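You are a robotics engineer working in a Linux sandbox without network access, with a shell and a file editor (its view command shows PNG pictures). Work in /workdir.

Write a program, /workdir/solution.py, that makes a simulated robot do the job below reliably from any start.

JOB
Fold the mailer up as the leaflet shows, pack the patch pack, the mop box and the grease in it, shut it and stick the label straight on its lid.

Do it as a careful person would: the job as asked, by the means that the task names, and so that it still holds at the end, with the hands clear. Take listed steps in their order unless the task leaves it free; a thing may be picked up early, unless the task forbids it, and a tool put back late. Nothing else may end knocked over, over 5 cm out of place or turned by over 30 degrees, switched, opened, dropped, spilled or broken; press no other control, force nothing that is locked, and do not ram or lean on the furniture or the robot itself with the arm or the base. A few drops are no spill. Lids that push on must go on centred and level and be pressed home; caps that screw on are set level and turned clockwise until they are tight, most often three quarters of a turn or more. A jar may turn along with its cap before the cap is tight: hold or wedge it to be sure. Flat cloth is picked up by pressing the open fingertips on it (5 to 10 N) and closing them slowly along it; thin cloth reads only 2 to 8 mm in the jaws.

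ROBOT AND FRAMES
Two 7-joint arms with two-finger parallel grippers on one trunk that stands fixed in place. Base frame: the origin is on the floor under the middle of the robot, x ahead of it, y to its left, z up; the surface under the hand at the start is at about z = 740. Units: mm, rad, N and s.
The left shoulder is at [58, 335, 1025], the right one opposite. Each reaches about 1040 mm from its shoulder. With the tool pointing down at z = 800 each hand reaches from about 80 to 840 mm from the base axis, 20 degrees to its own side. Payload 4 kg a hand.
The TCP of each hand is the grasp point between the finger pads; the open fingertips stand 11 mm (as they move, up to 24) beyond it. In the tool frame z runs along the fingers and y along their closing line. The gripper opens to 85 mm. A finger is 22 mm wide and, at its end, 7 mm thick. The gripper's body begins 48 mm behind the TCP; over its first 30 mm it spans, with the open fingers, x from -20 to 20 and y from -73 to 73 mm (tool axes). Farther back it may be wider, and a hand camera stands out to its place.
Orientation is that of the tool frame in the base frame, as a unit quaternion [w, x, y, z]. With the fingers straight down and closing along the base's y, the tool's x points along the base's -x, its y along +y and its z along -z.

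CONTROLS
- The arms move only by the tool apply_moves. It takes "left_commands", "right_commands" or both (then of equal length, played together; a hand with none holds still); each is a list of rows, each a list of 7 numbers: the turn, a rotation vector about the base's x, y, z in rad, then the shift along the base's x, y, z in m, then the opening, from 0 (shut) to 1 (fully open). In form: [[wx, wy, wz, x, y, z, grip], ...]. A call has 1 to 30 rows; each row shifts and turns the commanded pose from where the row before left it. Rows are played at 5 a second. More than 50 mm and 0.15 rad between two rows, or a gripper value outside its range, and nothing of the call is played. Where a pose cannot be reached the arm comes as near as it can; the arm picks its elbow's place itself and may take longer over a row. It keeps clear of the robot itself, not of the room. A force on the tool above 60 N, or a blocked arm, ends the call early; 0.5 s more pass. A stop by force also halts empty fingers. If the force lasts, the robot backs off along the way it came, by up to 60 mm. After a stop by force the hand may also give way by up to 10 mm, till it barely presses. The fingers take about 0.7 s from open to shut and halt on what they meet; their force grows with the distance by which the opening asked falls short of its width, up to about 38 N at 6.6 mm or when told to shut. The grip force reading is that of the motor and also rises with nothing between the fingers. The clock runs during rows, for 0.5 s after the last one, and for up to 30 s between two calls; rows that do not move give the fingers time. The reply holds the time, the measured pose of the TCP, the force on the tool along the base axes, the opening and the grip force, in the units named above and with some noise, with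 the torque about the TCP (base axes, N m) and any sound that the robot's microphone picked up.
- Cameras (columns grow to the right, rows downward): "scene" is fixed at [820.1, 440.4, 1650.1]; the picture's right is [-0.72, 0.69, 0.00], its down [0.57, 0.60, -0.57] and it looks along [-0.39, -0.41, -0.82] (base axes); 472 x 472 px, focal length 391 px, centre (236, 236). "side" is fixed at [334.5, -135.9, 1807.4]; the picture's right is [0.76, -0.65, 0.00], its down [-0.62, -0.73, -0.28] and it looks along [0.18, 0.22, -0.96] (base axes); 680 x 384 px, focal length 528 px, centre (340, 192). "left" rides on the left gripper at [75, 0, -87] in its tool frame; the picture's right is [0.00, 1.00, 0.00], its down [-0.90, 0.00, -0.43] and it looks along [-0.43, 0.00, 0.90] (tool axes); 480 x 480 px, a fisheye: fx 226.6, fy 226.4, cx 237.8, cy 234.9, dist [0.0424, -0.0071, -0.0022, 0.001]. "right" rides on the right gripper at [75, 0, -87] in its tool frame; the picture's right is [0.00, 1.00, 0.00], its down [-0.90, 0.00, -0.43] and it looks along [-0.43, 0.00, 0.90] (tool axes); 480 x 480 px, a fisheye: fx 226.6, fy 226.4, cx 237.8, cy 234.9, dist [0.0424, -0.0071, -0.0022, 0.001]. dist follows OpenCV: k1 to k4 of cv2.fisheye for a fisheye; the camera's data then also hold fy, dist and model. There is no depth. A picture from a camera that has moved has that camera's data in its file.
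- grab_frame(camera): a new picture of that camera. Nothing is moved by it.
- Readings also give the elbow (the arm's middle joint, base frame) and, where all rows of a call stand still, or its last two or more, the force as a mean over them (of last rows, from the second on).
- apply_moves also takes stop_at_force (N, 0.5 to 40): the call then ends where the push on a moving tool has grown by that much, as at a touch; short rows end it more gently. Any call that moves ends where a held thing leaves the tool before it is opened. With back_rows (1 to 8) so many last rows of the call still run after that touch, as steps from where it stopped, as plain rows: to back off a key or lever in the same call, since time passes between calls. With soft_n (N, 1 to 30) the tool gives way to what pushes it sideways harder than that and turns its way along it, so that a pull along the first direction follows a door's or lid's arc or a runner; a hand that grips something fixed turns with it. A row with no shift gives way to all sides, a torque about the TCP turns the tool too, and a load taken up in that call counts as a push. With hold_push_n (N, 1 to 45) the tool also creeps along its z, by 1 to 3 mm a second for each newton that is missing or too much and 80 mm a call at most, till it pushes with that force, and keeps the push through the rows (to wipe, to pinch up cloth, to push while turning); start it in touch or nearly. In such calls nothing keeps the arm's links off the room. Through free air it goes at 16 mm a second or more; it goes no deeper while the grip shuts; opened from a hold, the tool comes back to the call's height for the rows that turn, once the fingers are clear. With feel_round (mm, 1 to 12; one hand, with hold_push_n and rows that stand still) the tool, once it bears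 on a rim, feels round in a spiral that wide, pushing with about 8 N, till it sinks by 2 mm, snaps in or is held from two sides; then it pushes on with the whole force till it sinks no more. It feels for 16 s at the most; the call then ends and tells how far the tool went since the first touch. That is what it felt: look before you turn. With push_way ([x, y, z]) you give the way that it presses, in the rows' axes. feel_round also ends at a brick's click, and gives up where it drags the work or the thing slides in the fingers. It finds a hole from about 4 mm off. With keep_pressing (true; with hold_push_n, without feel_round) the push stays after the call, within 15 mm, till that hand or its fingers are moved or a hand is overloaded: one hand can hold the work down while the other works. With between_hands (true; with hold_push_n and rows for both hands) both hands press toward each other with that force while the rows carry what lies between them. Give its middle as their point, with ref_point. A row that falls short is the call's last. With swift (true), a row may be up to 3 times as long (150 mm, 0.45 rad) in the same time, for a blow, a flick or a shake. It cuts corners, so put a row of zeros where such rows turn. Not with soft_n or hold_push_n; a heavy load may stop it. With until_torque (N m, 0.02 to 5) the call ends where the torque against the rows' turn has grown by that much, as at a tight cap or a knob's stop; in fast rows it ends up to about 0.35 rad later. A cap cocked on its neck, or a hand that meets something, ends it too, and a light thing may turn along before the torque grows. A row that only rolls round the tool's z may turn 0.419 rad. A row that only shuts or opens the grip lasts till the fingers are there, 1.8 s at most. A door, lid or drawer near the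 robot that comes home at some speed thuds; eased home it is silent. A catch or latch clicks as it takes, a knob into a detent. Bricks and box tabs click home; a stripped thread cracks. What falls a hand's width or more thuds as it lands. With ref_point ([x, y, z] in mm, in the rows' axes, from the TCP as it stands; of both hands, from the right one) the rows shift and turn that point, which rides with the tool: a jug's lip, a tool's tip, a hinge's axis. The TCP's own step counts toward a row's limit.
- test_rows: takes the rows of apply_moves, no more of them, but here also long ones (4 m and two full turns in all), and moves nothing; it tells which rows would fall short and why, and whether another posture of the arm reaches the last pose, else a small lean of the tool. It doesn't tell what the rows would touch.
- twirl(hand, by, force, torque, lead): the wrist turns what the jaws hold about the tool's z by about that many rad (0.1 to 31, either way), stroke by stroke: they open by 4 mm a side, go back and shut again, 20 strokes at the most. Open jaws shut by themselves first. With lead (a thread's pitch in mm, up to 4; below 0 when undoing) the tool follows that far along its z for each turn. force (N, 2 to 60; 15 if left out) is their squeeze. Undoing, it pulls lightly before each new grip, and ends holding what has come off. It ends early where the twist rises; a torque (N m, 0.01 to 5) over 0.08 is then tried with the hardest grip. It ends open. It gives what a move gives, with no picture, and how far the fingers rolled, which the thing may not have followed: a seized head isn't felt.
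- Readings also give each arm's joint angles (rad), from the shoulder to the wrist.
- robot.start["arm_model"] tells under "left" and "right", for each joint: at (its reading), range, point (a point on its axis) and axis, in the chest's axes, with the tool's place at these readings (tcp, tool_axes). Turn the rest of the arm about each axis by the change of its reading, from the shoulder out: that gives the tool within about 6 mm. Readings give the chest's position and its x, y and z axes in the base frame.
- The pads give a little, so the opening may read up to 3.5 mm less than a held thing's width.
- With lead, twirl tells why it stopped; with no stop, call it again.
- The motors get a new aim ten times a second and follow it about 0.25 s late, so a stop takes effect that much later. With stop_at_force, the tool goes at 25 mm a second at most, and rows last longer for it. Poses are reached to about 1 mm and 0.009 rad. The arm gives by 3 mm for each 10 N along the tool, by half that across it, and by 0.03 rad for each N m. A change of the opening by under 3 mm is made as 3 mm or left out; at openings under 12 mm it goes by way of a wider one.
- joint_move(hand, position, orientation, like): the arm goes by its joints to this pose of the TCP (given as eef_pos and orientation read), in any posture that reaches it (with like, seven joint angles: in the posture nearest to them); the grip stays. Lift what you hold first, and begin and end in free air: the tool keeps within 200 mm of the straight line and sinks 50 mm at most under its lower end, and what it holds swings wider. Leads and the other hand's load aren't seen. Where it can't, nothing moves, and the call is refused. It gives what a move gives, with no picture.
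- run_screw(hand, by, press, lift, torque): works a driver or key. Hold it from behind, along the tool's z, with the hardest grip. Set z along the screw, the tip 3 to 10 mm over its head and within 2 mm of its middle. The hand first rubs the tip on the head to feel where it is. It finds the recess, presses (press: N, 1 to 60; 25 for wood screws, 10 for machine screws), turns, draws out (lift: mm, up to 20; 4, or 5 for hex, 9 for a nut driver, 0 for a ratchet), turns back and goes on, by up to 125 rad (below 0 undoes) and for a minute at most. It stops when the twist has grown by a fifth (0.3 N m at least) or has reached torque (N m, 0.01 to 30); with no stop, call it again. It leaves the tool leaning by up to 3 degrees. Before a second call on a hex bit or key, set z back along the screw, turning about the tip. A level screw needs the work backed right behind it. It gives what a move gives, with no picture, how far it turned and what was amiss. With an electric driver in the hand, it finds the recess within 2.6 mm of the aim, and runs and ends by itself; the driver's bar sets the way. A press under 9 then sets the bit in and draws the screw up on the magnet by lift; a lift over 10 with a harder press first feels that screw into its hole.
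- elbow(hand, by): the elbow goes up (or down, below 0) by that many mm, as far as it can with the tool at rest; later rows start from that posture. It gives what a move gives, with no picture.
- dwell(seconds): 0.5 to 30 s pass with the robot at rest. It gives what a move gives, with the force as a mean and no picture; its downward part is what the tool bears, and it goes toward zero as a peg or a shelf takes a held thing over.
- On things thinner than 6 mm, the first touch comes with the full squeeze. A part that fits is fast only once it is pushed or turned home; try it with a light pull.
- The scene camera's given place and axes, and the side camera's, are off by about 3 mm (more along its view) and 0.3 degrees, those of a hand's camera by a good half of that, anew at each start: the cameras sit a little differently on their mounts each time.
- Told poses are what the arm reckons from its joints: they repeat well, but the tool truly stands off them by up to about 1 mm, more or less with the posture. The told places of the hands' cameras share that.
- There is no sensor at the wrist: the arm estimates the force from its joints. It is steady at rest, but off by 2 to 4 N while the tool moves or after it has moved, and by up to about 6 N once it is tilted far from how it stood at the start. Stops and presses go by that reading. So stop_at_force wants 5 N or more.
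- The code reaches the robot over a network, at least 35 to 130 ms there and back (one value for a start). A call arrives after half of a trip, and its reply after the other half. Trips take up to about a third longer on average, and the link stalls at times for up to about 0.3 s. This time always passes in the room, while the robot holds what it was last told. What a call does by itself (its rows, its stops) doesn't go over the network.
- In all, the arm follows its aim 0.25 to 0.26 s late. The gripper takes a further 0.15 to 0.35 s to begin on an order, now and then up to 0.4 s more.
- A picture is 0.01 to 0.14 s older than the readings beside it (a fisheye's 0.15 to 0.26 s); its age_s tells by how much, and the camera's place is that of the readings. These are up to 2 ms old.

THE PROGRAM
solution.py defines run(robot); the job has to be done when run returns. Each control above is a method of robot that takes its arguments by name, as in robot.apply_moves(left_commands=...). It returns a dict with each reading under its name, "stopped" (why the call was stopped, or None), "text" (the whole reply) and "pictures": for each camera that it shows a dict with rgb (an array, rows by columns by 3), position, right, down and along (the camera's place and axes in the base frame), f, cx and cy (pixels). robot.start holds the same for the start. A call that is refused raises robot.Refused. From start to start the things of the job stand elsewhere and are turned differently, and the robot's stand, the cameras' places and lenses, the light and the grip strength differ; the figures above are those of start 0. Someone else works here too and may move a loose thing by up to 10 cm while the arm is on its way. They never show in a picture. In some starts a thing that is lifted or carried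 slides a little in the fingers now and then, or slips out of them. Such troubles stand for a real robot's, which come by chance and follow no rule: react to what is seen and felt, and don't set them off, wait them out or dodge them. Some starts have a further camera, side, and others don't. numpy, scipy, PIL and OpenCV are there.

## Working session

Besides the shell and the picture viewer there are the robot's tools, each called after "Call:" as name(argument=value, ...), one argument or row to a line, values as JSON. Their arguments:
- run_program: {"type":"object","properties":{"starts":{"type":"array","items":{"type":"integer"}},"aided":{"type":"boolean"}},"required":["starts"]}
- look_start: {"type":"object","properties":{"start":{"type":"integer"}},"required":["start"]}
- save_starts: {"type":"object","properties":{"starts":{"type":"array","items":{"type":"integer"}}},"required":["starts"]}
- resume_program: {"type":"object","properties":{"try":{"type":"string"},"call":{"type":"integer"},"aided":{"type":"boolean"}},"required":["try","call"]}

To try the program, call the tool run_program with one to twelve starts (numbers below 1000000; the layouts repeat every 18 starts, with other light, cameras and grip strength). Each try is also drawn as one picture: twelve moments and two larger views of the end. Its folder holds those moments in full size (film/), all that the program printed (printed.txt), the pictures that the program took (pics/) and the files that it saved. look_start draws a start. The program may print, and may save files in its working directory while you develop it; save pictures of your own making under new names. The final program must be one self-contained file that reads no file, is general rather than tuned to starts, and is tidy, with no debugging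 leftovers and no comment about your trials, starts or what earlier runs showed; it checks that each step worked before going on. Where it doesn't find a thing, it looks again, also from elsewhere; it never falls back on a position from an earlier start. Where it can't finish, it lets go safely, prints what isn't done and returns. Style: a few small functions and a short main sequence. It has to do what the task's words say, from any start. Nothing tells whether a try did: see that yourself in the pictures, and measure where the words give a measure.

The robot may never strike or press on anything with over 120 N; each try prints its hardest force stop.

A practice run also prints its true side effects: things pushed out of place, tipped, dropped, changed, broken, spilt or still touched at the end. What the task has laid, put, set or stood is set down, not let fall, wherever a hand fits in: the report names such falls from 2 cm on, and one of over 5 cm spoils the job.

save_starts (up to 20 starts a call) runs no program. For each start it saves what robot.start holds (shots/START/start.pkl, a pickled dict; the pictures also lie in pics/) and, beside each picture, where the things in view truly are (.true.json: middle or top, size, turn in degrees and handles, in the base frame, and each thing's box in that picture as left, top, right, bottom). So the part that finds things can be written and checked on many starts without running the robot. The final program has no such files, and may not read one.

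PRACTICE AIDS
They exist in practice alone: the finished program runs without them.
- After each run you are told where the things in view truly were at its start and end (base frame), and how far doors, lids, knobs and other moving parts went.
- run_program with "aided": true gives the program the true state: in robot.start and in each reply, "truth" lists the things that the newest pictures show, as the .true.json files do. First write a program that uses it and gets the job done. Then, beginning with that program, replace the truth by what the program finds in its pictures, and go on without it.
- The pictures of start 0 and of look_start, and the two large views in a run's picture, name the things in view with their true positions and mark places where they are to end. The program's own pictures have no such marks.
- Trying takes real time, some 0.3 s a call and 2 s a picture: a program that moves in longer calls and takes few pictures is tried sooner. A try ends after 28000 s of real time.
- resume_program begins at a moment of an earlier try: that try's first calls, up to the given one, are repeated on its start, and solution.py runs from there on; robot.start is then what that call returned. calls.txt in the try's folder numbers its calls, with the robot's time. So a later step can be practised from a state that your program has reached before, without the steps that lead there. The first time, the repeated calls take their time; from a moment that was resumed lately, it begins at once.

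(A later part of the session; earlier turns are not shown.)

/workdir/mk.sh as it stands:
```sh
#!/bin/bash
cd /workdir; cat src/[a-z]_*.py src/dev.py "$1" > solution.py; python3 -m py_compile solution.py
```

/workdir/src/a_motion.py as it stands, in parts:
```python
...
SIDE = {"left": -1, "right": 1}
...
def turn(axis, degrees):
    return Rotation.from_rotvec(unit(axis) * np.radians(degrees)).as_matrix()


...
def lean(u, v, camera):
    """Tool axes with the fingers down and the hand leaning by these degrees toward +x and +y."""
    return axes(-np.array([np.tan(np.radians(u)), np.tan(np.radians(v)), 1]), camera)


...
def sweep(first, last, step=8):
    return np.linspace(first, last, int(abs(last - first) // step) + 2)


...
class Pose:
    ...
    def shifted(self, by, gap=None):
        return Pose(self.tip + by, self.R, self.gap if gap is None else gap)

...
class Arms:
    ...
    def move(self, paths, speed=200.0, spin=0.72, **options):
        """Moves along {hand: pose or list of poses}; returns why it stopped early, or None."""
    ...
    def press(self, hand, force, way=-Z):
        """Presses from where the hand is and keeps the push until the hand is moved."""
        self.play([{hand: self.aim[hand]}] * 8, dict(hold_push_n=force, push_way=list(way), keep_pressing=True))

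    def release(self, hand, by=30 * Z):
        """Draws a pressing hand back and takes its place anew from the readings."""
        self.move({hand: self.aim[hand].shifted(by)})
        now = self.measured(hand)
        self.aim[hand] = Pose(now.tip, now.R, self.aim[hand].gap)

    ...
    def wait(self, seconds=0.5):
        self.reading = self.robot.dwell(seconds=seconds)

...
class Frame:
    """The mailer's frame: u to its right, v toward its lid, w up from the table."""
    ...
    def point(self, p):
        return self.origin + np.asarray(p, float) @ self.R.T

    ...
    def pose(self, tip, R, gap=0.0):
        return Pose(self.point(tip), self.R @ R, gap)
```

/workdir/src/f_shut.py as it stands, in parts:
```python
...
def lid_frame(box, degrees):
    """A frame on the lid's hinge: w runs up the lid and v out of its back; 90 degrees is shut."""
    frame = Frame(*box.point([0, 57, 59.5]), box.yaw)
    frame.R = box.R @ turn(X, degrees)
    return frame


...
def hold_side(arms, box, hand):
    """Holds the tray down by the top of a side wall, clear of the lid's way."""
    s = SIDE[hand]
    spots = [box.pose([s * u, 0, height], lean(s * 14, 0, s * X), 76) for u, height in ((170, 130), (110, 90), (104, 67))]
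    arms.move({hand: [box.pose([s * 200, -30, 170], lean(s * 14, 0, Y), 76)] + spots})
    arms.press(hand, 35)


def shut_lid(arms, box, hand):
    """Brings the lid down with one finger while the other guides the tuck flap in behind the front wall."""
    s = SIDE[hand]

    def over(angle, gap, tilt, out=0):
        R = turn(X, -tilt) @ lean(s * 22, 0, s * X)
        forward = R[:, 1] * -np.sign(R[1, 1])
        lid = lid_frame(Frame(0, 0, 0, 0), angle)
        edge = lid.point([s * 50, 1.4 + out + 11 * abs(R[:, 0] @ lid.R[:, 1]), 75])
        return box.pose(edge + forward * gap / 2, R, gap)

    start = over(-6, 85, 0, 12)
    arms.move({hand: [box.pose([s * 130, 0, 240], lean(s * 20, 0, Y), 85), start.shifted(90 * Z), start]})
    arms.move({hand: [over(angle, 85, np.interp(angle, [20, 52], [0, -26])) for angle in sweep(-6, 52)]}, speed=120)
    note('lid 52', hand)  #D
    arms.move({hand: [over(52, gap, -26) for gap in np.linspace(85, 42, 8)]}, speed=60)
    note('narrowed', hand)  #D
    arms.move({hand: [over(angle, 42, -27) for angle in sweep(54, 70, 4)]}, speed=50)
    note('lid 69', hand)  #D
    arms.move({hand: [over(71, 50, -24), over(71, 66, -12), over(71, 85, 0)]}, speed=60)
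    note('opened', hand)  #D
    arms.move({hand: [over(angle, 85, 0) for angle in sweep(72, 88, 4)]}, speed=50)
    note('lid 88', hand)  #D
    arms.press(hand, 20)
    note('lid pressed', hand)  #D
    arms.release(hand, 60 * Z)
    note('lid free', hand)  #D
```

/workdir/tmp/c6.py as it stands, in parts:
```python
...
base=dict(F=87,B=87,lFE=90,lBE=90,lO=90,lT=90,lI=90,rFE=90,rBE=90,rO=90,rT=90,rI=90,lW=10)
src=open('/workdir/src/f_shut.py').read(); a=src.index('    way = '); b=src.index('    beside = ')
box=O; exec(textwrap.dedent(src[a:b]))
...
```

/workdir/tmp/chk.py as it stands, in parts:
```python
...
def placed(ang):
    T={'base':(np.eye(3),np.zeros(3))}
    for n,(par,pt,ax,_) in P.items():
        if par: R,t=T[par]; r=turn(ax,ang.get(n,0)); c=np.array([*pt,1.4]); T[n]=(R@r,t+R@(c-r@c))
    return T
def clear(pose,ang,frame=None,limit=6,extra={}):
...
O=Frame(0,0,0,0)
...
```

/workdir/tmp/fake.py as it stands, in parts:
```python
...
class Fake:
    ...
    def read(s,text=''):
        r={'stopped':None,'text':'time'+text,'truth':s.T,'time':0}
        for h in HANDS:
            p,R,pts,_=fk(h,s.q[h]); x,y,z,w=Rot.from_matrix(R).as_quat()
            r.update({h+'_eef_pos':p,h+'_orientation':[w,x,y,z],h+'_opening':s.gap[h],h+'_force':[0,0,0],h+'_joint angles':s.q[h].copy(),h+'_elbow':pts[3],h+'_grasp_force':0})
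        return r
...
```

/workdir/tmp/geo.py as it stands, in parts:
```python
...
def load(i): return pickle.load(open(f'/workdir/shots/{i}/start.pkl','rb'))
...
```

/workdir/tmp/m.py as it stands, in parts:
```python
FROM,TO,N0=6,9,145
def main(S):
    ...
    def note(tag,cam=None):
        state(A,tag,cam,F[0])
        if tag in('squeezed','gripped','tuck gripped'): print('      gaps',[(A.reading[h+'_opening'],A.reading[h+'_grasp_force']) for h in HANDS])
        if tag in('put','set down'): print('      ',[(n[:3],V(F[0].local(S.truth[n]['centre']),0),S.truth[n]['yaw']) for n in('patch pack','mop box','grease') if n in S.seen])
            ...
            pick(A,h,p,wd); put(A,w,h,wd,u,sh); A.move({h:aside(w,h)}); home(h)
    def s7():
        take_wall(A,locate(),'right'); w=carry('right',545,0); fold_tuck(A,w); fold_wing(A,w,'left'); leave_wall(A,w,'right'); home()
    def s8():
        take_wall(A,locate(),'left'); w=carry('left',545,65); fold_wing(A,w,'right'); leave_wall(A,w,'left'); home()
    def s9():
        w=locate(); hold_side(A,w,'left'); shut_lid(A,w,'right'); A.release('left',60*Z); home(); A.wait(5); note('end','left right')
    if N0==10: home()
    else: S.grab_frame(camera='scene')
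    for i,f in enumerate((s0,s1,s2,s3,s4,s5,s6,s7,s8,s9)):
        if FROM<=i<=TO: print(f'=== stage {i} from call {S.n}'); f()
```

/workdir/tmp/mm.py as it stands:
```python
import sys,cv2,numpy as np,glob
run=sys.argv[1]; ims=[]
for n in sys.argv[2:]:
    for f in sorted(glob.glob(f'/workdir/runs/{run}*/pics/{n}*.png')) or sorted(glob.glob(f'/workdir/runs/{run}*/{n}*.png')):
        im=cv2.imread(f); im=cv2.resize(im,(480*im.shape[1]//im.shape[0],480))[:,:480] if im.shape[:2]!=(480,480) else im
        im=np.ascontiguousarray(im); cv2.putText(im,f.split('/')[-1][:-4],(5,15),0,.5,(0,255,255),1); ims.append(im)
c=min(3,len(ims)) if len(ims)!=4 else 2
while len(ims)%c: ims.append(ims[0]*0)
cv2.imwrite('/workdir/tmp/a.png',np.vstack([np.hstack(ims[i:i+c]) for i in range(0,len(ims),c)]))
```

```bash
cd /workdir && python3 - <<'E'
import pickle,numpy as np
L=pickle.load(open('runs/029_start7/log.pkl','rb'))
for n,name,r in L:
    T={t['name']:t for t in r.get('truth',[])}
    if 153<=n<=158: print(n,name,r['time'],T.get('patch pack',{}).get('centre'),r['left_eef_pos'],r['left_opening'],r['left_grasp_force'])
    if 167<=n<=176: print(n,name,r['time'],T.get('mop box',{}).get('centre'),r['left_eef_pos'])
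    if 248<=n<=256: print(n,name,r['time'],T.get('mailer',{}).get('centre'),T.get('mailer',{}).get('yaw'),r['left_eef_pos'],r['left_force'],r['left_opening'],r['right_eef_pos'],T.get('mailer lid',{}).get('now'))
E
ls runs/029*/pics | grep png | tail -12 | tr '\n' ' '; ls runs/029*/film
```

```text
153 apply_moves 313.4 [748.0, 287.0, 749.0] [744.7, 306.4, 760.3] 80.3 0.1
154 apply_moves 315.3 [748.0, 287.0, 749.0] [744.0, 309.7, 768.6] 49.3 20.6
155 apply_moves 316.5 [748.0, 287.0, 790.0] [744.4, 309.9, 809.1] 49.3 21.7
156 apply_moves 319.9 [547.0, 239.0, 749.0] [528.4, 181.4, 851.5] 40.3 0.0
157 apply_moves 322.1 [547.0, 239.0, 749.0] [560.3, 92.5, 836.4] 42.5 0.0
158 apply_moves 323.9 [547.0, 239.0, 749.0] [560.1, 92.4, 772.2] 42.5 0.0
167 joint_move 337.1 [573.0, 363.0, 748.0] [490.3, 239.9, 1001.7]
170 apply_moves 340.7 [573.0, 363.0, 748.0] [553.2, 365.5, 819.6]
171 dwell 342.2 [573.0, 363.0, 748.0] [553.2, 365.2, 819.8]
173 apply_moves 343.6 [605.0, 419.0, 748.0] [552.6, 365.4, 808.6]
174 apply_moves 344.8 [606.0, 419.0, 748.0] [554.3, 368.7, 769.3]
175 apply_moves 347.0 [601.0, 391.0, 748.0] [552.2, 367.8, 773.1]
176 apply_moves 348.6 [601.0, 391.0, 748.0] [549.9, 365.0, 810.0]
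248 joint_move 487.8 [545.0, 65.0, 741.0] -90.0 [490.1, 240.6, 1002.1] [-0.3, 0.4, -1.1] 0.0 [490.7, -239.7, 1001.9] -0.8
250 apply_moves 493.6 [545.0, 65.0, 741.0] -90.0 [544.9, 173.4, 820.7] [-0.1, 0.7, -2.2] 76.3 [490.2, -240.0, 1001.7] -0.8
251 apply_moves 495.8 [545.0, 65.0, 741.0] -90.0 [546.5, 171.5, 807.7] [-5.5, 0.1, 33.3] 85.2 [489.5, -239.8, 1002.1] -0.8
252 apply_moves 501.4 [545.0, 65.0, 741.0] -90.0 [546.7, 171.5, 806.6] [-6.6, -0.2, 33.8] 87.7 [581.0, 11.1, 882.7] -1.6
253 apply_moves 504.5 [544.0, 60.0, 742.0] -104.0 [544.2, 172.1, 786.4] [-8.3, 2.4, 25.1] 77.5 [502.1, 11.6, 838.6] 41.6
254 apply_moves 505.3 [544.0, 60.0, 742.0] -104.0 [544.4, 172.2, 786.0] [-8.1, 2.4, 24.6] 77.5 [502.6, 11.4, 839.0] 41.9
256 apply_moves 508.1 [551.0, 55.0, 747.0] -100.0 [547.0, 175.0, 781.7] [-0.9, 5.3, 13.6] 79.0 [517.5, 6.2, 858.2] 46.3
283_right.png 285_right.png 292_left.png 299_right.png 301_right.png 303_right.png 305_right.png 307_right.png 309_right.png 311_right.png 317_left.png 318_right.png 00_224s.png
01_254s.png
02_267s.png
03_297s.png
04_307s.png
05_342s.png
06_360s.png
07_405s.png
08_426s.png
09_473s.png
10_501s.png
11_544s.png
```

```bash
cd /workdir && python3 - <<'E'
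import cv2,numpy as np
a=cv2.imread('runs/029_start7/film/10_501s.png'); print(a.shape)
h,w=a.shape[:2]; a=cv2.resize(a[int(.3*h):int(.75*h),int(.4*w):int(.85*w)],(640,640),interpolation=cv2.INTER_CUBIC)
b=cv2.resize(cv2.imread('runs/029_start7/pics/299_right.png'),(640,640))
cv2.imwrite('tmp/a.png',np.hstack([a,b]))
E
```

```text
(400, 640, 3)
```

View /workdir/tmp/a.png

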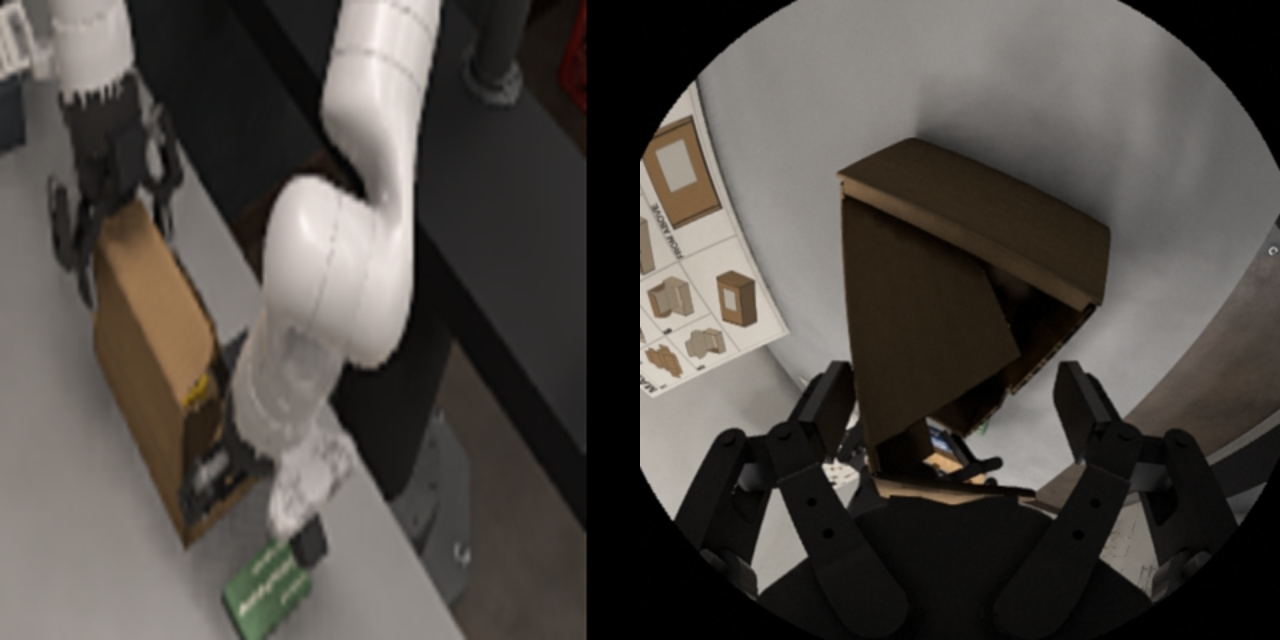

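```bash
cd /workdir && python3 - <<'E'
s=open('src/f_shut.py').read()
s=s.replace("lean(s * 14, 0, s * X), 76) for u, height in ((170, 130), (110, 90), (104, 67))]","lean(s * 8, 0, s * X), 45) for u, height in ((170, 130), (110, 90), (104, 66))]").replace("lean(s * 14, 0, Y), 76)","lean(s * 14, 0, Y), 45)")
s=s.replace("""    arms.move({hand: [over(angle, 85, np.interp(angle, [20, 52], [0, -26])) for angle in sweep(-6, 52)]}, speed=120)
    note('lid 52', hand)  #D
""","""    for a, b in ((-6, 10), (10, 24), (24, 38), (38, 52)):
        arms.move({hand: [over(angle, 85, np.interp(angle, [20, 52], [0, -26])) for angle in sweep(a, b)]}, speed=120)
        arms.wait(1)
        note(f'lid {b}', hand)  #D
""")
open('src/f_shut.py','w').write(s)
E
sed -i 's/N0=6,9,145/N0=9,9,248/' tmp/m.py; sed -i "s/    else: S.grab_frame(camera='scene')//" tmp/m.py; ./mk.sh tmp/m.py; cd tmp;  cat > c7.py <<'E'
from chk import *
base=dict(F=89,B=89,lFE=90,lBE=90,lO=90,lT=90,lI=90,rFE=90,rBE=90,rO=90,rT=90,rI=90,lW=90,rW=90)
for L in (8,14):
  for lid in (0,20,40,60,90):
    p=O.pose([104,0,61],lean(L,0,X),45); print(L,lid,clear(p,dict(base,lid=lid,tuck=66),limit=15))
E
python3 c7.py
```

```text
8 0 tuck:block=-6 tuck:body=0 rT:pad=1 rO:pad=1 rW:spring=2 rI:pad=2
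8 20 rT:pad=1 rO:pad=1 rI:pad=2 rW:spring=2 tuck:block=4 lid:spring=5
8 40 rT:pad=1 rO:pad=1 rW:spring=2 rI:pad=2 lid:spring=2 rW:pad=5
8 60 rT:pad=1 rO:pad=1 rW:spring=2 rI:pad=2 lid:spring=3 rW:pad=5
8 90 rT:pad=1 rO:pad=1 rI:pad=2 rW:pad=5 lid:pad=5 rFE:pad=5
14 0 tuck:block=1 rT:pad=1 rO:pad=1 rI:pad=3 rFE:pad=6 rBE:pad=6
14 20 rT:pad=1 rO:pad=1 rI:pad=3 rW:pad=6 rFE:pad=6 rBE:pad=6
14 40 rT:pad=1 rO:pad=1 rI:pad=3 rW:pad=5 rFE:pad=6 rBE:pad=6
14 60 rT:pad=1 rO:pad=1 rI:pad=3 rW:pad=5 rFE:pad=6 rBE:pad=6
14 90 rT:pad=1 rO:pad=1 rI:pad=3 rW:pad=5 lid:pad=5 rFE:pad=6
```

```bash
cd /workdir && sed -i 's/lean(s \* 8, 0, s \* X), 45) for u, height in ((170, 130), (110, 90), (104, 66))/lean(s * 24, 0, s * X), 45) for u, height in ((170, 130), (112, 85), (103.5, 65))/; s/arms.press(hand, 35)/arms.press(hand, 30)/' src/f_shut.py; ./mk.sh tmp/m.py; python3 tmp/fake.py 7 545 65 -90 -q | tail -3
```

```text
  <19> r [-0.2  1.7 -1.9  1.7  1.7  1.6  3. ] sw113 rSHORT=-65.25 rlim=(np.float64(0.01), 7) rEz=957.03 wall=-437.12
  <20> r [-0.2  1.6 -1.9  1.7  1.5  1.6  3. ] sw109 rSHORT=-54.72 rlim=(np.float64(0.01), 7) rEz=995.17 wall=-428.53
  <21> l [-0.4  1.7 -2.2  1.9  1.6  1.8  3.1] sw124 lSHORT=-65.78 llim=(np.float64(0.0), 7) lEz=961.37
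```

Call:
resume_program(
  try="029_start7",
  call=248,
  aided=true,
)

```text
start 7: the program ran to its end; ended at 549 s after 34 calls; force stops 0; side effects: order patches was dropped, not set down; patch pack was let fall 14 cm into its place; picture: runs/030_start7/film.png
truly, at the start (base frame, mm): mailer middle [494.0, 89.0, 741.0], turned -95.0 degrees; patch pack middle [748.0, 287.0, 749.0], turned -80.0 degrees; mailer inside top [498.0, 88.0, 743.0], turned -95.0 degrees; mop box middle [573.0, 363.0, 748.0], turned -7.0 degrees; grease middle [495.0, -216.0, 750.0], turned -25.0 degrees; label middle [557.0, -344.0, 816.0], turned -99.0 degrees; mailer left inner wall middle [509.0, 280.0, 741.0], turned to 0.0 degrees (shut 90.0, open 0.0); mailer left wall top middle [507.0, 248.0, 741.0], turned to 0.0 degrees (shut 90.0, open 0.0); mailer left outer wall middle [504.0, 216.0, 741.0], turned to -0.0 degrees (shut 90.0, open 0.0); mailer left front ear middle [420.0, 215.0, 741.0], turned to -0.0 degrees (shut 90.0, open 0.0); mailer right inner wall middle [478.0, -102.0, 741.0], turned to 0.0 degrees (shut 90.0, open 0.0); label feeder middle [610.0, -353.0, 777.0], turned -99.0 degrees; mailer right wall top middle [481.0, -71.0, 741.0], turned to 0.0 degrees (shut 90.0, open 0.0); mailer left back ear middle [587.0, 201.0, 741.0], turned to 0.0 degrees (shut 90.0, open 0.0); mailer right outer wall middle [484.0, -38.0, 741.0], turned to -0.0 degrees (shut 90.0, open 0.0); mailer right back ear middle [568.0, -37.0, 741.0], turned to 0.0 degrees (shut 90.0, open 0.0)
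truly, at the end (base frame, mm): mailer middle [533.0, 13.0, 741.0], turned -94.0 degrees; patch pack middle [486.0, 341.0, 749.0], turned -31.0 degrees; mop box middle [525.0, -10.0, 751.0], turned -1.0 degrees; grease middle [545.0, 42.0, 753.0], turned -11.0 degrees; label middle [557.0, -344.0, 816.0], turned -99.0 degrees; mailer right lid wing middle [538.0, -96.0, 836.0], turned to -3.6 degrees (shut 90.0, open 0.0); mailer left lid wing middle [556.0, 119.0, 837.0], turned to -8.3 degrees (shut 90.0, open 0.0); mailer left wall top middle [541.0, 108.0, 799.0], turned to 94.4 degrees (shut 90.0, open 0.0); mailer right wall top middle [526.0, -82.0, 799.0], turned to 94.1 degrees (shut 90.0, open 0.0); mailer tuck flap middle [484.0, 17.0, 885.0], turned to -0.7 degrees (shut 90.0, open 0.0); mailer right outer wall middle [526.0, -85.0, 771.0], turned to 89.5 degrees (shut 90.0, open 0.0); mailer left outer wall middle [541.0, 111.0, 771.0], turned to 89.6 degrees (shut 90.0, open 0.0); label feeder middle [610.0, -353.0, 777.0], turned -99.0 degrees; mailer lid middle [546.0, 12.0, 834.0], turned to 49.7 degrees (shut 90.0, open 0.0); mailer front wall middle [477.0, 17.0, 770.0], turned to 89.9 degrees (shut 90.0, open 0.0); mailer back wall middle [589.0, 9.0, 771.0], turned to 91.1 degrees (shut 90.0, open 0.0)
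truly, parts that move: mailer left inner wall turns from 90 (shut) to 0 (open) degrees: 0 at the start, 0 to 86.9 on the way, 85.5 at the end; mailer left wall top turns from 90 (shut) to 0 (open) degrees: 0 at the start, 0 to 95 on the way, 94.4 at the end; mailer left outer wall turns from 90 (shut) to 0 (open) degrees: -0 at the start, -0 to 89.6 on the way, 89.6 at the end; mailer left front ear turns from 90 (shut) to 0 (open) degrees: -0 at the start, -0 to 89.5 on the way, 89.5 at the end; mailer right inner wall turns from 90 (shut) to 0 (open) degrees: 0 at the start, 0 to 86.3 on the way, 85.2 at the end; mailer right wall top turns from 90 (shut) to 0 (open) degrees: 0 at the start, 0 to 95.6 on the way, 94.1 at the end; mailer left back ear turns from 90 (shut) to 0 (open) degrees: 0 at the start, 0 to 89.5 on the way, 89.5 at the end; mailer right outer wall turns from 90 (shut) to 0 (open) degrees: -0 at the start, -0 to 90.4 on the way, 89.5 at the end
=== stage 9 from call 248
[255] lid 10: M(21,7,1) -1 t0 | lid=22 tuck=35 lFE=90 lBE=90 lO=90 lT=94 lI=86 lW=10 rT=95 rW=33 |l (-103,-0,4) d(0,-0,-61) f(0,-2,3) |r (51,4,134) d(1,0,-0) f(1,1,-0)
[258] lid 24: M(21,4,1) -3 t0 | F=90 lid=28 tuck=32 lFE=90 lO=90 lT=94 lI=86 lW=7 rT=95 rW=33 |l (-103,-0,4) d(0,-0,-61) f(0,-2,3) |r (50,-13,127) d(-0,0,-0) f(1,-0,0)
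[261] lid 38: M(26,7,4) -7 t2 | F=90 lid=35 tuck=47 lFE=90 lO=90 lT=94 lI=86 lW=4 rT=95 rW=23 |l (-103,0,4) d(0,0,-61) f(0,-2,3) |r (50,-27,110) d(0,1,0) f(1,1,0)
[264] lid 52: M(31,4,1) -9 t0 | F=90 lid=49 tuck=44 lFE=90 lO=90 lT=94 lI=86 lW=-1 rT=95 rW=5 |l (-103,0,4) d(0,0,-61) f(0,-2,3) |r (50,-39,90) d(0,-0,0) f(2,-2,1)
[266] narrowed: M(31,8,2) -7 t0 | F=90 lid=40 tuck=41 lO=90 lT=94 lI=86 lW=1 rFE=90 rT=95 rW=12 |l (-103,-0,4) d(0,-0,-61) f(0,-2,2) |r (53,-20,107) d(3,-1,8) f(3,-3,5)
[268] lid 69: M(30,11,1) -6 t0 | F=90 lid=56 tuck=21 lO=90 lT=94 lI=86 lW=-3 rFE=90 rT=95 |l (-103,-0,4) d(0,-0,-61) f(0,-1,2) |r (52,-33,91) d(2,-2,11) f(4,-6,7)
[270] opened: M(28,10,1) -6 t0 | F=90 lid=68 tuck=-3 lO=90 lT=94 lW=-12 rFE=90 rT=95 rI=85 rW=-11 |l (-103,-0,4) d(0,-0,-61) f(0,-2,3) |r (50,-53,90) d(-0,2,1) f(1,0,1)
[272] lid 88: M(29,9,1) -6 t0 | F=90 lid=85 tuck=-3 lO=90 lT=94 lW=-24 rFE=90 rT=95 rI=85 rW=-24 |l (-103,0,4) d(0,0,-61) f(0,-2,2) |r (50,-59,69) d(0,2,2) f(-0,2,1)
[274] lid pressed: M(29,10,1) -6 t0 | F=90 lid=88 lO=90 lT=94 lW=-26 rFE=90 rT=95 rI=85 rW=-26 |l (-103,-0,4) d(0,-0,-61) f(0,-1,2) |r (50,-57,63) d(-0,3,-5) f(4,-5,20)
[276] lid free: M(30,-0,2) -9 t0 | F=90 lid=54 tuck=-1 lO=90 lT=94 lW=-9 rFE=90 rT=95 rI=85 rW=-4 |l (-103,0,4) d(0,0,-61) f(0,-2,2) |r (50,-60,111) d(0,0,0) f(1,-1,-3)
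[282] end: M(36,-13,1) -4 t0 | lid=50 tuck=-1 lO=90 lT=94 lW=-8 rO=90 rT=94 rI=85 rW=-4 |l (-181,-56,240) d(-0,0,-0) f(0,-2,-1) |r (279,-56,240) d(-0,0,-0) f(1,0,-4)
```

```bash
cd /workdir; sed -i 's/N0=9,9,248/N0=7,9,145/' tmp/m.py; ./mk.sh tmp/m.py
```

```text
(no output)
```

Call:
resume_program(
  try="028_start7",
  call=145,
  aided=true,
)

```text
start 7: the program ran to its end; ended at 457 s after 78 calls; force stops 0; side effects: none; picture: runs/031_start7/film.png
truly, at the start (base frame, mm): mailer middle [494.0, 89.0, 741.0], turned -95.0 degrees; patch pack middle [748.0, 287.0, 749.0], turned -80.0 degrees; mailer inside top [498.0, 88.0, 743.0], turned -95.0 degrees; mop box middle [573.0, 363.0, 748.0], turned -7.0 degrees; grease middle [495.0, -216.0, 750.0], turned -25.0 degrees; label middle [557.0, -344.0, 816.0], turned -99.0 degrees; mailer left inner wall middle [509.0, 280.0, 741.0], turned to 0.0 degrees (shut 90.0, open 0.0); mailer left wall top middle [507.0, 248.0, 741.0], turned to 0.0 degrees (shut 90.0, open 0.0); mailer left outer wall middle [504.0, 216.0, 741.0], turned to -0.0 degrees (shut 90.0, open 0.0); mailer left front ear middle [420.0, 215.0, 741.0], turned to -0.0 degrees (shut 90.0, open 0.0); mailer right inner wall middle [478.0, -102.0, 741.0], turned to 0.0 degrees (shut 90.0, open 0.0); label feeder middle [610.0, -353.0, 777.0], turned -99.0 degrees; mailer right wall top middle [481.0, -71.0, 741.0], turned to 0.0 degrees (shut 90.0, open 0.0); mailer left back ear middle [587.0, 201.0, 741.0], turned to 0.0 degrees (shut 90.0, open 0.0); mailer right outer wall middle [484.0, -38.0, 741.0], turned to -0.0 degrees (shut 90.0, open 0.0); mailer right back ear middle [568.0, -37.0, 741.0], turned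 to 0.0 degrees (shut 90.0, open 0.0)
truly, at the end (base frame, mm): mailer middle [540.0, 62.0, 741.0], turned -93.0 degrees; patch pack middle [748.0, 287.0, 749.0], turned -80.0 degrees; mop box middle [573.0, 363.0, 748.0], turned -7.0 degrees; grease middle [495.0, -216.0, 750.0], turned -25.0 degrees; label middle [557.0, -344.0, 816.0], turned -99.0 degrees; mailer left lid wing middle [543.0, 148.0, 819.0], turned to 92.1 degrees (shut 90.0, open 0.0); mailer tuck flap middle [486.0, 65.0, 862.0], turned to 56.2 degrees (shut 90.0, open 0.0); mailer left wall top middle [545.0, 157.0, 799.0], turned to 92.4 degrees (shut 90.0, open 0.0); mailer left outer wall middle [545.0, 161.0, 771.0], turned to 89.5 degrees (shut 90.0, open 0.0); mailer lid middle [552.0, 62.0, 834.0], turned to 49.4 degrees (shut 90.0, open 0.0); label feeder middle [610.0, -353.0, 777.0], turned -99.0 degrees; mailer right lid wing middle [534.0, -24.0, 819.0], turned to 90.6 degrees (shut 90.0, open 0.0); mailer right wall top middle [535.0, -33.0, 799.0], turned to 92.6 degrees (shut 90.0, open 0.0); mailer front wall middle [484.0, 65.0, 770.0], turned to 90.6 degrees (shut 90.0, open 0.0); mailer right outer wall middle [534.0, -36.0, 771.0], turned to 89.5 degrees (shut 90.0, open 0.0); mailer back wall middle [595.0, 59.0, 771.0], turned to 91.2 degrees (shut 90.0, open 0.0)
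truly, parts that move: mailer left inner wall turns from 90 (shut) to 0 (open) degrees: 0 at the start, 0 to 86.8 on the way, 86.8 at the end; mailer left wall top turns from 90 (shut) to 0 (open) degrees: 0 at the start, 0 to 92.8 on the way, 92.4 at the end; mailer left outer wall turns from 90 (shut) to 0 (open) degrees: -0 at the start, -0 to 90.3 on the way, 89.5 at the end; mailer left front ear turns from 90 (shut) to 0 (open) degrees: -0 at the start, -0 to 89.8 on the way, 89.8 at the end; mailer right inner wall turns from 90 (shut) to 0 (open) degrees: 0 at the start, 0 to 86.7 on the way, 86.7 at the end; mailer right wall top turns from 90 (shut) to 0 (open) degrees: 0 at the start, 0 to 93 on the way, 92.6 at the end; mailer left back ear turns from 90 (shut) to 0 (open) degrees: 0 at the start, 0 to 89.8 on the way, 89.8 at the end; mailer right outer wall turns from 90 (shut) to 0 (open) degrees: -0 at the start, -0 to 89.5 on the way, 89.5 at the end
 rest: M(0,2,3) 0 t1 | F=89 B=89 lFE=90 lT=92 lI=87 lW=92 rBE=90 rO=90 rT=93 rI=87 |l (-175,26,131) d(0,0,0) f(0,0,-1) |r (18,-56,25) d(-0,2,5) f(3,-2,4)
=== stage 8 from call 171
[180] flap right 1 over: M(-1,3,2) 1 t1 | F=88 lid=-4 tuck=67 lO=90 lT=92 lI=87 rO=90 rT=93 rI=87 rW=158 |l (-17,-55,24) d(1,2,4) f(-1,-0,6) |r (53,41,111) d(1,0,0) f(3,-3,-3)
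[182] flap right 1 rest: M(-1,3,3) 1 t2 | F=89 B=89 lBE=90 lO=90 lT=92 lI=87 lW=92 rFE=90 rT=93 rW=91 |l (-17,-56,24) d(1,2,4) f(-1,-1,8) |r (175,26,131) d(0,0,-0) f(2,-0,-4)
=== stage 9 from call 188
[195] lid 10: M(0,0,2) 0 t0 | lid=6 tuck=70 lFE=90 lO=90 lT=92 lI=87 lW=92 rT=93 rI=87 rW=91 |l (-103,2,57) d(1,2,-8) f(0,-6,30) |r (50,4,134) d(0,0,0) f(3,2,-2)
[198] lid 24: M(0,0,2) 0 t0 | lid=19 tuck=70 lFE=90 lO=90 lT=92 lI=87 lW=92 rT=93 rI=87 rW=91 |l (-103,2,57) d(1,2,-8) f(0,-5,30) |r (50,-12,128) d(-0,2,1) f(3,3,-1)
[201] lid 38: M(0,0,1) 0 t0 | lid=33 tuck=70 lFE=90 lO=90 lT=92 lI=87 lW=92 rFE=90 rT=93 rW=91 |l (-103,2,57) d(1,2,-8) f(0,-5,30) |r (49,-27,110) d(-1,1,1) f(1,3,-1)
[204] lid 52: M(0,0,1) -1 t0 | F=89 lid=48 tuck=70 lO=90 lT=92 lI=87 lW=92 rFE=90 rT=93 rW=91 |l (-103,2,57) d(1,2,-8) f(1,-5,30) |r (48,-38,90) d(-2,0,1) f(0,1,0)
[206] narrowed: M(1,-1,1) -1 t0 | lid=35 tuck=92 lO=90 lT=92 lI=87 lW=92 rFE=90 rT=93 rI=87 rW=91 |l (-103,2,57) d(1,2,-8) f(1,-5,29) |r (50,-15,107) d(0,4,8) f(-2,4,2)
[208] lid 69: M(1,-1,1) -1 t0 | lid=47 tuck=79 lO=90 lT=92 lI=87 lW=92 rFE=90 rT=93 rI=87 rW=91 |l (-103,2,57) d(1,2,-8) f(1,-5,29) |r (50,-29,94) d(-0,1,14) f(1,-3,14)
[210] opened: M(1,-1,1) -1 t0 | F=89 lid=66 tuck=56 lO=90 lT=92 lW=92 rFE=90 rT=93 rI=87 rW=91 |l (-103,2,57) d(1,2,-8) f(0,-5,29) |r (50,-54,90) d(0,1,1) f(-1,2,2)
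[212] lid 88: M(1,-1,1) -1 t0 | F=90 lid=85 tuck=56 lO=90 lT=92 lW=92 rFE=90 rT=93 rI=87 rW=91 |l (-103,2,57) d(1,2,-8) f(1,-5,30) |r (50,-60,69) d(-0,1,1) f(1,2,2)
[214] lid pressed: M(1,-1,1) -1 t0 | F=91 lid=86 tuck=47 lO=90 lT=92 lW=92 rFE=90 rT=93 rI=87 rW=91 |l (-103,2,56) d(0,2,-9) f(1,-5,29) |r (49,-54,63) d(-1,6,-5) f(4,2,18)
[216] lid free: M(1,-1,2) -1 t0 | F=91 lid=56 tuck=56 lO=90 lT=92 lW=92 rFE=90 rT=93 rI=87 rW=91 |l (-103,2,57) d(0,2,-8) f(0,-5,29) |r (50,-61,109) d(0,0,0) f(1,-1,-3)
   [217] stopped in row 2 (left hand): the held thing left the tool; the commanded pose is now the measured one
[223] end: M(3,-5,1) -3 t0 | F=91 lid=49 tuck=56 lO=90 lT=92 lW=92 rO=90 rT=93 rW=91 |l (-165,-55,240) d(-0,-0,0) f(-0,-2,-2) |r (295,-56,240) d(0,-1,0) f(1,0,-3)
```

```bash
cd /workdir && ls runs/031*/pics | grep png | tail -13 | tr '\n' ' '; python3 - <<'E'
import pickle,numpy as np
L=pickle.load(open('runs/031_start7/log.pkl','rb'))
for n,name,r in L:
    if 200<=n<=214: print(n,name,r['right_opening'],r['right_grasp_force'],r['right_force'],r['right_wrist_torque'])
E
python3 tmp/mm.py 031 $(ls runs/031*/pics | grep png | tail -10 | head -6 | cut -c1-3)
```

```text
229_left.png 236_right.png 239_right.png 242_right.png 245_right.png 247_right.png 250_right.png 252_right.png 254_right.png 256_right.png 258_right.png 265_left.png 266_right.png 200 dwell 85.2 0.1 [2.6, -0.6, -0.9] [0.27, -0.14, 0.31]
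202 apply_moves 85.2 0.1 [2.4, -0.8, 0.7] [0.37, 0.0, 0.31]
203 dwell 85.2 0.1 [1.1, -0.2, 0.1] [0.35, -0.29, 0.27]
205 apply_moves 58.3 18.8 [4.2, 2.2, 1.5] [0.07, -1.23, -0.36]
207 apply_moves 65.1 22.0 [-2.7, -0.7, 13.8] [0.06, -1.39, -0.17]
209 apply_moves 85.2 0.5 [2.4, 0.7, 1.5] [0.05, 0.11, 0.19]
211 apply_moves 85.2 0.0 [2.0, -1.0, 2.5] [0.11, -0.05, 0.25]
213 apply_moves 86.5 0.4 [2.1, -3.5, 18.5] [0.3, -1.06, 0.02]
```

View /workdir/tmp/a.png

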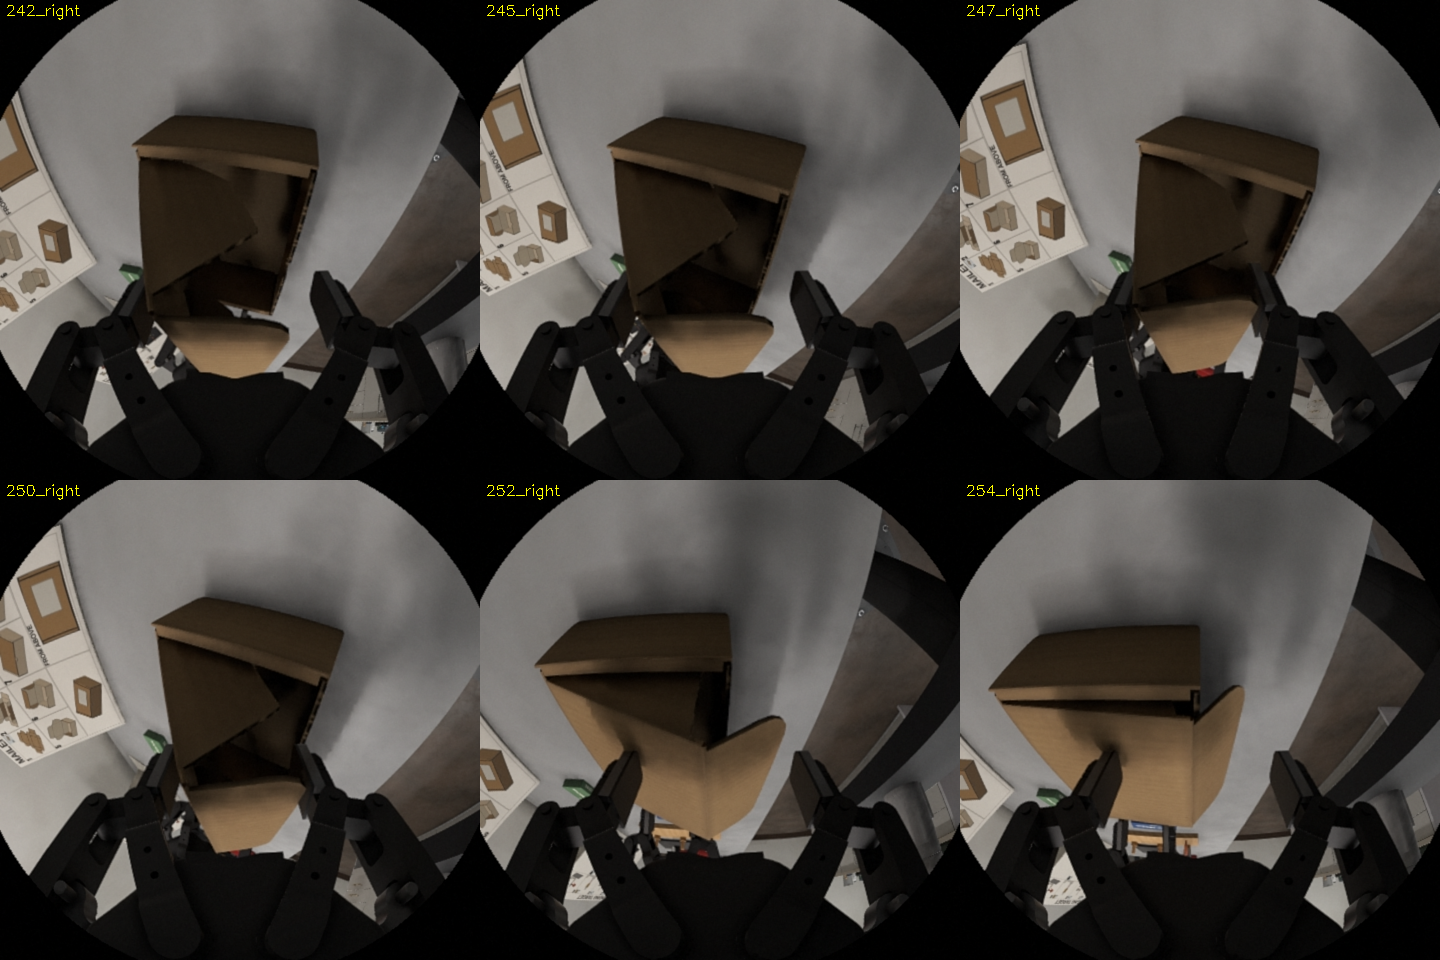

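```bash
cd /workdir && python3 - <<'E'
s=open('src/f_shut.py').read()
a=s.index('def shut_lid')
s=s[:a]+'''def shut_lid(arms, box, hand):
    """Brings the lid down with one finger while the other guides the tuck flap in behind the front wall."""
    s = SIDE[hand]

    def over(angle, gap=85, tilt=12, tuck=None, out=0):
        lid = lid_frame(Frame(0, 0, 0, 0), angle)
        rear = lid.point([s * 50, 1.4 + out, 67])
        if tuck:
            span = lid.point([s * 50, 0, 109.7] + turn(X, tuck) @ [0, 1.4, 36]) - rear
            gap, tilt = np.linalg.norm(span), np.degrees(np.arctan2(span[2], -span[1]))
        R = turn(X, -tilt) @ lean(s * 22, 0, s * X)
        return box.pose(rear + turn(X, -tilt) @ [0, -gap / 2, 3.5], R, gap)

    start = over(-6, out=10)
    arms.move({hand: [box.pose([s * 130, 0, 240], lean(s * 20, 0, Y), 85), start.shifted(90 * Z), start]})
    arms.move({hand: [over(angle) for angle in sweep(-6, 52)] + [over(52, tilt=20)]}, speed=120)
    note('lid 52', hand)  #D
    arms.move({hand: [over(52, tuck=angle) for angle in sweep(50, 116)]}, speed=60)
    note('narrowed', hand)  #D
    arms.move({hand: [over(angle, tuck=116) for angle in sweep(52, 72, 4)]}, speed=50)
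    note('lid 72', hand)  #D
    arms.move({hand: [over(73, 60, -12), over(74, 85, 0)]}, speed=60)
    note('opened', hand)  #D
    arms.move({hand: [over(angle, tilt=5) for angle in sweep(76, 88, 4)]}, speed=50)
    note('lid 88', hand)  #D
    arms.press(hand, 20)
    note('lid pressed', hand)  #D
    arms.release(hand, 60 * Z)
    note('lid free', hand)  #D
'''
open('src/f_shut.py','w').write(s)
E
sed -i 's/N0=7,9,145/N0=9,9,10/' tmp/m.py; ./mk.sh tmp/m.py; python3 tmp/fake.py 7 545 65 -90 -q | tail -4; sed -i 's/N0=9,9,10/N0=9,9,188/' tmp/m.py; ./mk.sh tmp/m.py
cd tmp; cat > c5.py <<'E'
from chk import *
import textwrap
base=dict(F=89,B=89.5,lFE=90,lBE=90,lO=90,lT=90,lI=90,rFE=90,rBE=90,rO=90,rT=90,rI=90,lW=90,rW=90)
src=open('/workdir/src/f_shut.py').read(); a=src.index('    def over('); b=src.index('    start = over')
box=O; s=1; exec(textwrap.dedent(src[a:b]))
for l,k in [(l,{}) for l in (-6,15,30,52)]+[(52,dict(tilt=20))]+[(52,dict(tuck=t)) for t in (50,70,90,116)]+[(l,dict(tuck=116)) for l in (58,64,68,72)]+[(73,dict(gap=60,tilt=-12)),(74,dict(tilt=0)),(88,dict(tilt=5))]:
    p=over(l,**k)
    for tk in range(64,130,2):
        c=clear(p,dict(base,lid=l,tuck=tk),limit=0)
        if 'tuck' not in c: break
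    T=placed(dict(base,lid=l,tuck=tk))['tuck']; tip=T[0]@[0,276.5,1.4]+T[1]
    print(l,k,p.tip,round(p.gap),round(np.degrees(np.arctan2(-p.R[1,2],-p.R[2,2]))),'tuck',tk,tip[1:],clear(p,dict(base,lid=l,tuck=tk),limit=6))
E
python3 c5.py
```

```text
=== stage 9 from call 12
-6 {} [ 50.   24.6 138.2] 85 12 tuck 64 [ 25.4 196.5] lid:spring=-1 lid:pad=-1 lid:heel=0 tuck:spring=0 tuck:heel=3 tuck:pad=4
15 {} [ 50.    0.2 136.8] 85 12 tuck 64 [-21.6 176.1] lid:pad=-1 lid:heel=2
30 {} [ 50.  -16.1 130.5] 85 12 tuck 64 [-49.1 151.8] lid:pad=-1 lid:heel=4 tuck:pad=4 tuck:heel=4
52 {} [ 50.  -35.8 114.1] 85 12 tuck 64 [-76.  105.3] lid:pad=-1 lid:heel=5
52 {'tilt': 20} [ 50.  -33.7 119.7] 85 20 tuck 64 [-76.  105.3] lid:pad=-1 lid:heel=6
52 {'tuck': 50} [ 50.  -29.  114.8] 73 15 tuck 64 [-76.  105.3] lid:pad=-1 lid:heel=5
52 {'tuck': 70} [ 50.  -27.4 109. ] 66 6 tuck 72 [-72.4  99. ] lid:pad=-1 tuck:pad=1 lid:heel=5 tuck:heel=6
52 {'tuck': 90} [ 50.  -24.  104.2] 58 -2 tuck 90 [-61.3  86.9] lid:pad=-1 tuck:pad=0 tuck:heel=4 lid:heel=4
52 {'tuck': 116} [ 50.  -17.4 100.4] 44 -13 tuck 116 [-40.1  76.8] lid:pad=-1 tuck:pad=0 tuck:heel=3 lid:heel=4
58 {'tuck': 116} [ 50.  -21.3  92.4] 44 -19 tuck 116 [-41.4  66.6] lid:pad=-1 tuck:pad=0 tuck:heel=3 lid:heel=4
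64 {'tuck': 116} [ 50.  -24.3  84. ] 44 -25 tuck 116 [-41.6  56.2] lid:pad=-1 tuck:pad=0 tuck:heel=3 lid:heel=4
68 {'tuck': 116} [ 50.  -25.8  78.3] 44 -29 tuck 116 [-41.2  49.4] lid:pad=-1 tuck:pad=0 tuck:heel=3 lid:heel=4 F:heel=4
72 {'tuck': 116} [ 50.  -26.9  72.5] 44 -33 tuck 116 [-40.2  42.6] F:heel=-3 lid:pad=-1 tuck:pad=0 F:pad=2 tuck:heel=3 lid:heel=4
73 {'gap': 60, 'tilt': -12} [ 50.  -36.7  77.6] 60 -12 tuck 76 [-74.9  48. ] lid:pad=-1 tuck:pad=1 lid:heel=5 tuck:heel=6
74 {'tilt': 0} [ 50.  -49.5  82.8] 85 0 tuck 64 [-83.4  52.2] lid:pad=-1 lid:heel=6
88 {'tilt': 5} [ 50.  -51.9  70.4] 85 5 tuck 64 [-77.5  18.4] lid:pad=-2 lid:heel=5
```

```bash
cd /workdir && sed -i 's/\[0, -gap \/ 2, 3.5\]/[0, -gap \/ 2, 2]/; s/sweep(50, 116)/sweep(50, 120)/; s/over(angle, tuck=116) for angle in sweep(52, 72, 4)/over(angle, tuck=120) for angle in sweep(52, 70, 4)/' src/f_shut.py; ./mk.sh tmp/m.py
```

```text
(no output)
```

Call:
resume_program(
  try="031_start7",
  call=188,
  aided=true,
)

```text
start 7: the program ran to its end; ended at 449 s after 25 calls; force stops 0; side effects: none; picture: runs/032_start7/film.png
truly, at the start (base frame, mm): mailer middle [494.0, 89.0, 741.0], turned -95.0 degrees; patch pack middle [748.0, 287.0, 749.0], turned -80.0 degrees; mailer inside top [498.0, 88.0, 743.0], turned -95.0 degrees; mop box middle [573.0, 363.0, 748.0], turned -7.0 degrees; grease middle [495.0, -216.0, 750.0], turned -25.0 degrees; label middle [557.0, -344.0, 816.0], turned -99.0 degrees; mailer left inner wall middle [509.0, 280.0, 741.0], turned to 0.0 degrees (shut 90.0, open 0.0); mailer left wall top middle [507.0, 248.0, 741.0], turned to 0.0 degrees (shut 90.0, open 0.0); mailer left outer wall middle [504.0, 216.0, 741.0], turned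 to -0.0 degrees (shut 90.0, open 0.0); mailer left front ear middle [420.0, 215.0, 741.0], turned to -0.0 degrees (shut 90.0, open 0.0); mailer right inner wall middle [478.0, -102.0, 741.0], turned to 0.0 degrees (shut 90.0, open 0.0); label feeder middle [610.0, -353.0, 777.0], turned -99.0 degrees; mailer right wall top middle [481.0, -71.0, 741.0], turned to 0.0 degrees (shut 90.0, open 0.0); mailer left back ear middle [587.0, 201.0, 741.0], turned to 0.0 degrees (shut 90.0, open 0.0); mailer right outer wall middle [484.0, -38.0, 741.0], turned to -0.0 degrees (shut 90.0, open 0.0); mailer right back ear middle [568.0, -37.0, 741.0], turned to 0.0 degrees (shut 90.0, open 0.0)
truly, at the end (base frame, mm): mailer middle [544.0, 64.0, 741.0], turned -91.0 degrees; patch pack middle [748.0, 287.0, 749.0], turned -80.0 degrees; mop box middle [573.0, 363.0, 748.0], turned -7.0 degrees; grease middle [495.0, -216.0, 750.0], turned -25.0 degrees; label middle [557.0, -344.0, 816.0], turned -99.0 degrees; mailer left wall top middle [546.0, 160.0, 799.0], turned to 92.4 degrees (shut 90.0, open 0.0); mailer left lid wing middle [546.0, 151.0, 776.0], turned to 92.2 degrees (shut 90.0, open 0.0); mailer left outer wall middle [546.0, 163.0, 771.0], turned to 89.5 degrees (shut 90.0, open 0.0); mailer left inner wall middle [546.0, 156.0, 771.0], turned to 86.8 degrees (shut 90.0, open 0.0); label feeder middle [610.0, -353.0, 777.0], turned -99.0 degrees; mailer lid middle [544.0, 64.0, 797.0], turned to 91.1 degrees (shut 90.0, open 0.0); mailer right wall top middle [543.0, -31.0, 799.0], turned to 92.5 degrees (shut 90.0, open 0.0); mailer front wall middle [487.0, 65.0, 770.0], turned to 89.1 degrees (shut 90.0, open 0.0); mailer tuck flap middle [490.0, 65.0,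 769.0], turned to 88.5 degrees (shut 90.0, open 0.0); mailer right outer wall middle [542.0, -34.0, 771.0], turned to 89.5 degrees (shut 90.0, open 0.0); mailer right lid wing middle [543.0, -22.0, 776.0], turned to 90.6 degrees (shut 90.0, open 0.0)
truly, parts that move: mailer left inner wall turns from 90 (shut) to 0 (open) degrees: 0 at the start, 0 to 86.8 on the way, 86.8 at the end; mailer left wall top turns from 90 (shut) to 0 (open) degrees: 0 at the start, 0 to 92.8 on the way, 92.4 at the end; mailer left outer wall turns from 90 (shut) to 0 (open) degrees: -0 at the start, -0 to 89.6 on the way, 89.5 at the end; mailer left front ear turns from 90 (shut) to 0 (open) degrees: -0 at the start, -0 to 89.5 on the way, 89.5 at the end; mailer right inner wall turns from 90 (shut) to 0 (open) degrees: 0 at the start, 0 to 86.8 on the way, 86.8 at the end; mailer right wall top turns from 90 (shut) to 0 (open) degrees: 0 at the start, 0 to 93 on the way, 92.5 at the end; mailer left back ear turns from 90 (shut) to 0 (open) degrees: 0 at the start, 0 to 89.5 on the way, 89.5 at the end; mailer right outer wall turns from 90 (shut) to 0 (open) degrees: -0 at the start, -0 to 89.5 on the way, 89.5 at the end
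=== stage 9 from call 188
[194] lid 52: M(1,-1,1) -1 t0 | lid=48 tuck=67 lO=90 lT=92 lW=92 rFE=90 rO=90 rT=92 rI=87 rW=91 |l (-103,1,57) d(0,1,-8) f(0,-5,29) |r (49,-34,119) d(-1,0,1) f(-1,4,-1)
[196] narrowed: M(1,-1,1) -1 t0 | lid=49 tuck=124 lO=90 lT=92 lI=87 lW=92 rFE=90 rT=92 rI=87 rW=91 |l (-103,1,57) d(0,1,-8) f(0,-5,29) |r (49,-16,100) d(-1,-0,1) f(1,-2,1)
[198] lid 72: M(1,-1,1) -1 t0 | lid=67 tuck=124 lO=90 lT=92 lI=87 lW=92 rFE=90 rT=92 rI=87 rW=91 |l (-103,1,57) d(0,1,-8) f(0,-5,29) |r (49,-25,75) d(-1,-1,1) f(-0,-2,0)
[200] opened: M(1,-1,1) -1 t0 | F=89 lid=70 tuck=102 lO=90 lT=92 lW=92 rFE=90 rT=92 rI=87 rW=91 |l (-103,1,57) d(0,1,-8) f(0,-5,28) |r (51,-48,83) d(1,1,2) f(1,3,1)
[202] lid 88: M(1,-1,1) -1 t0 | F=89 lid=87 tuck=92 lO=90 lT=92 lW=92 rFE=90 rT=92 rI=87 rW=91 |l (-104,1,57) d(-0,1,-8) f(0,-5,28) |r (50,-52,70) d(0,0,1) f(3,0,3)
[204] lid pressed: M(1,-1,1) -1 t0 | F=89 tuck=88 lO=90 lT=92 lI=87 lW=92 rFE=90 rT=92 rI=87 rW=91 |l (-104,1,57) d(-0,1,-8) f(0,-4,28) |r (49,-46,61) d(-1,6,-8) f(3,4,19)
[206] lid free: M(1,-1,2) -1 t0 | F=89 lid=91 tuck=88 lO=90 lT=92 lI=87 lW=92 rFE=90 rT=92 rW=91 |l (-104,1,57) d(-0,1,-8) f(-0,-5,29) |r (50,-53,107) d(0,0,0) f(2,-0,-3)
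   [207] stopped in row 2 (left hand): the held thing left the tool; the commanded pose is now the measured one
[213] end: M(1,-1,1) -1 t0 | F=89 lid=91 tuck=88 lO=90 lT=92 lI=87 lW=92 rO=90 rT=92 |l (-165,-55,240) d(-0,0,-0) f(-1,-1,-1) |r (294,-55,240) d(-1,0,-0) f(1,-0,-3)
```

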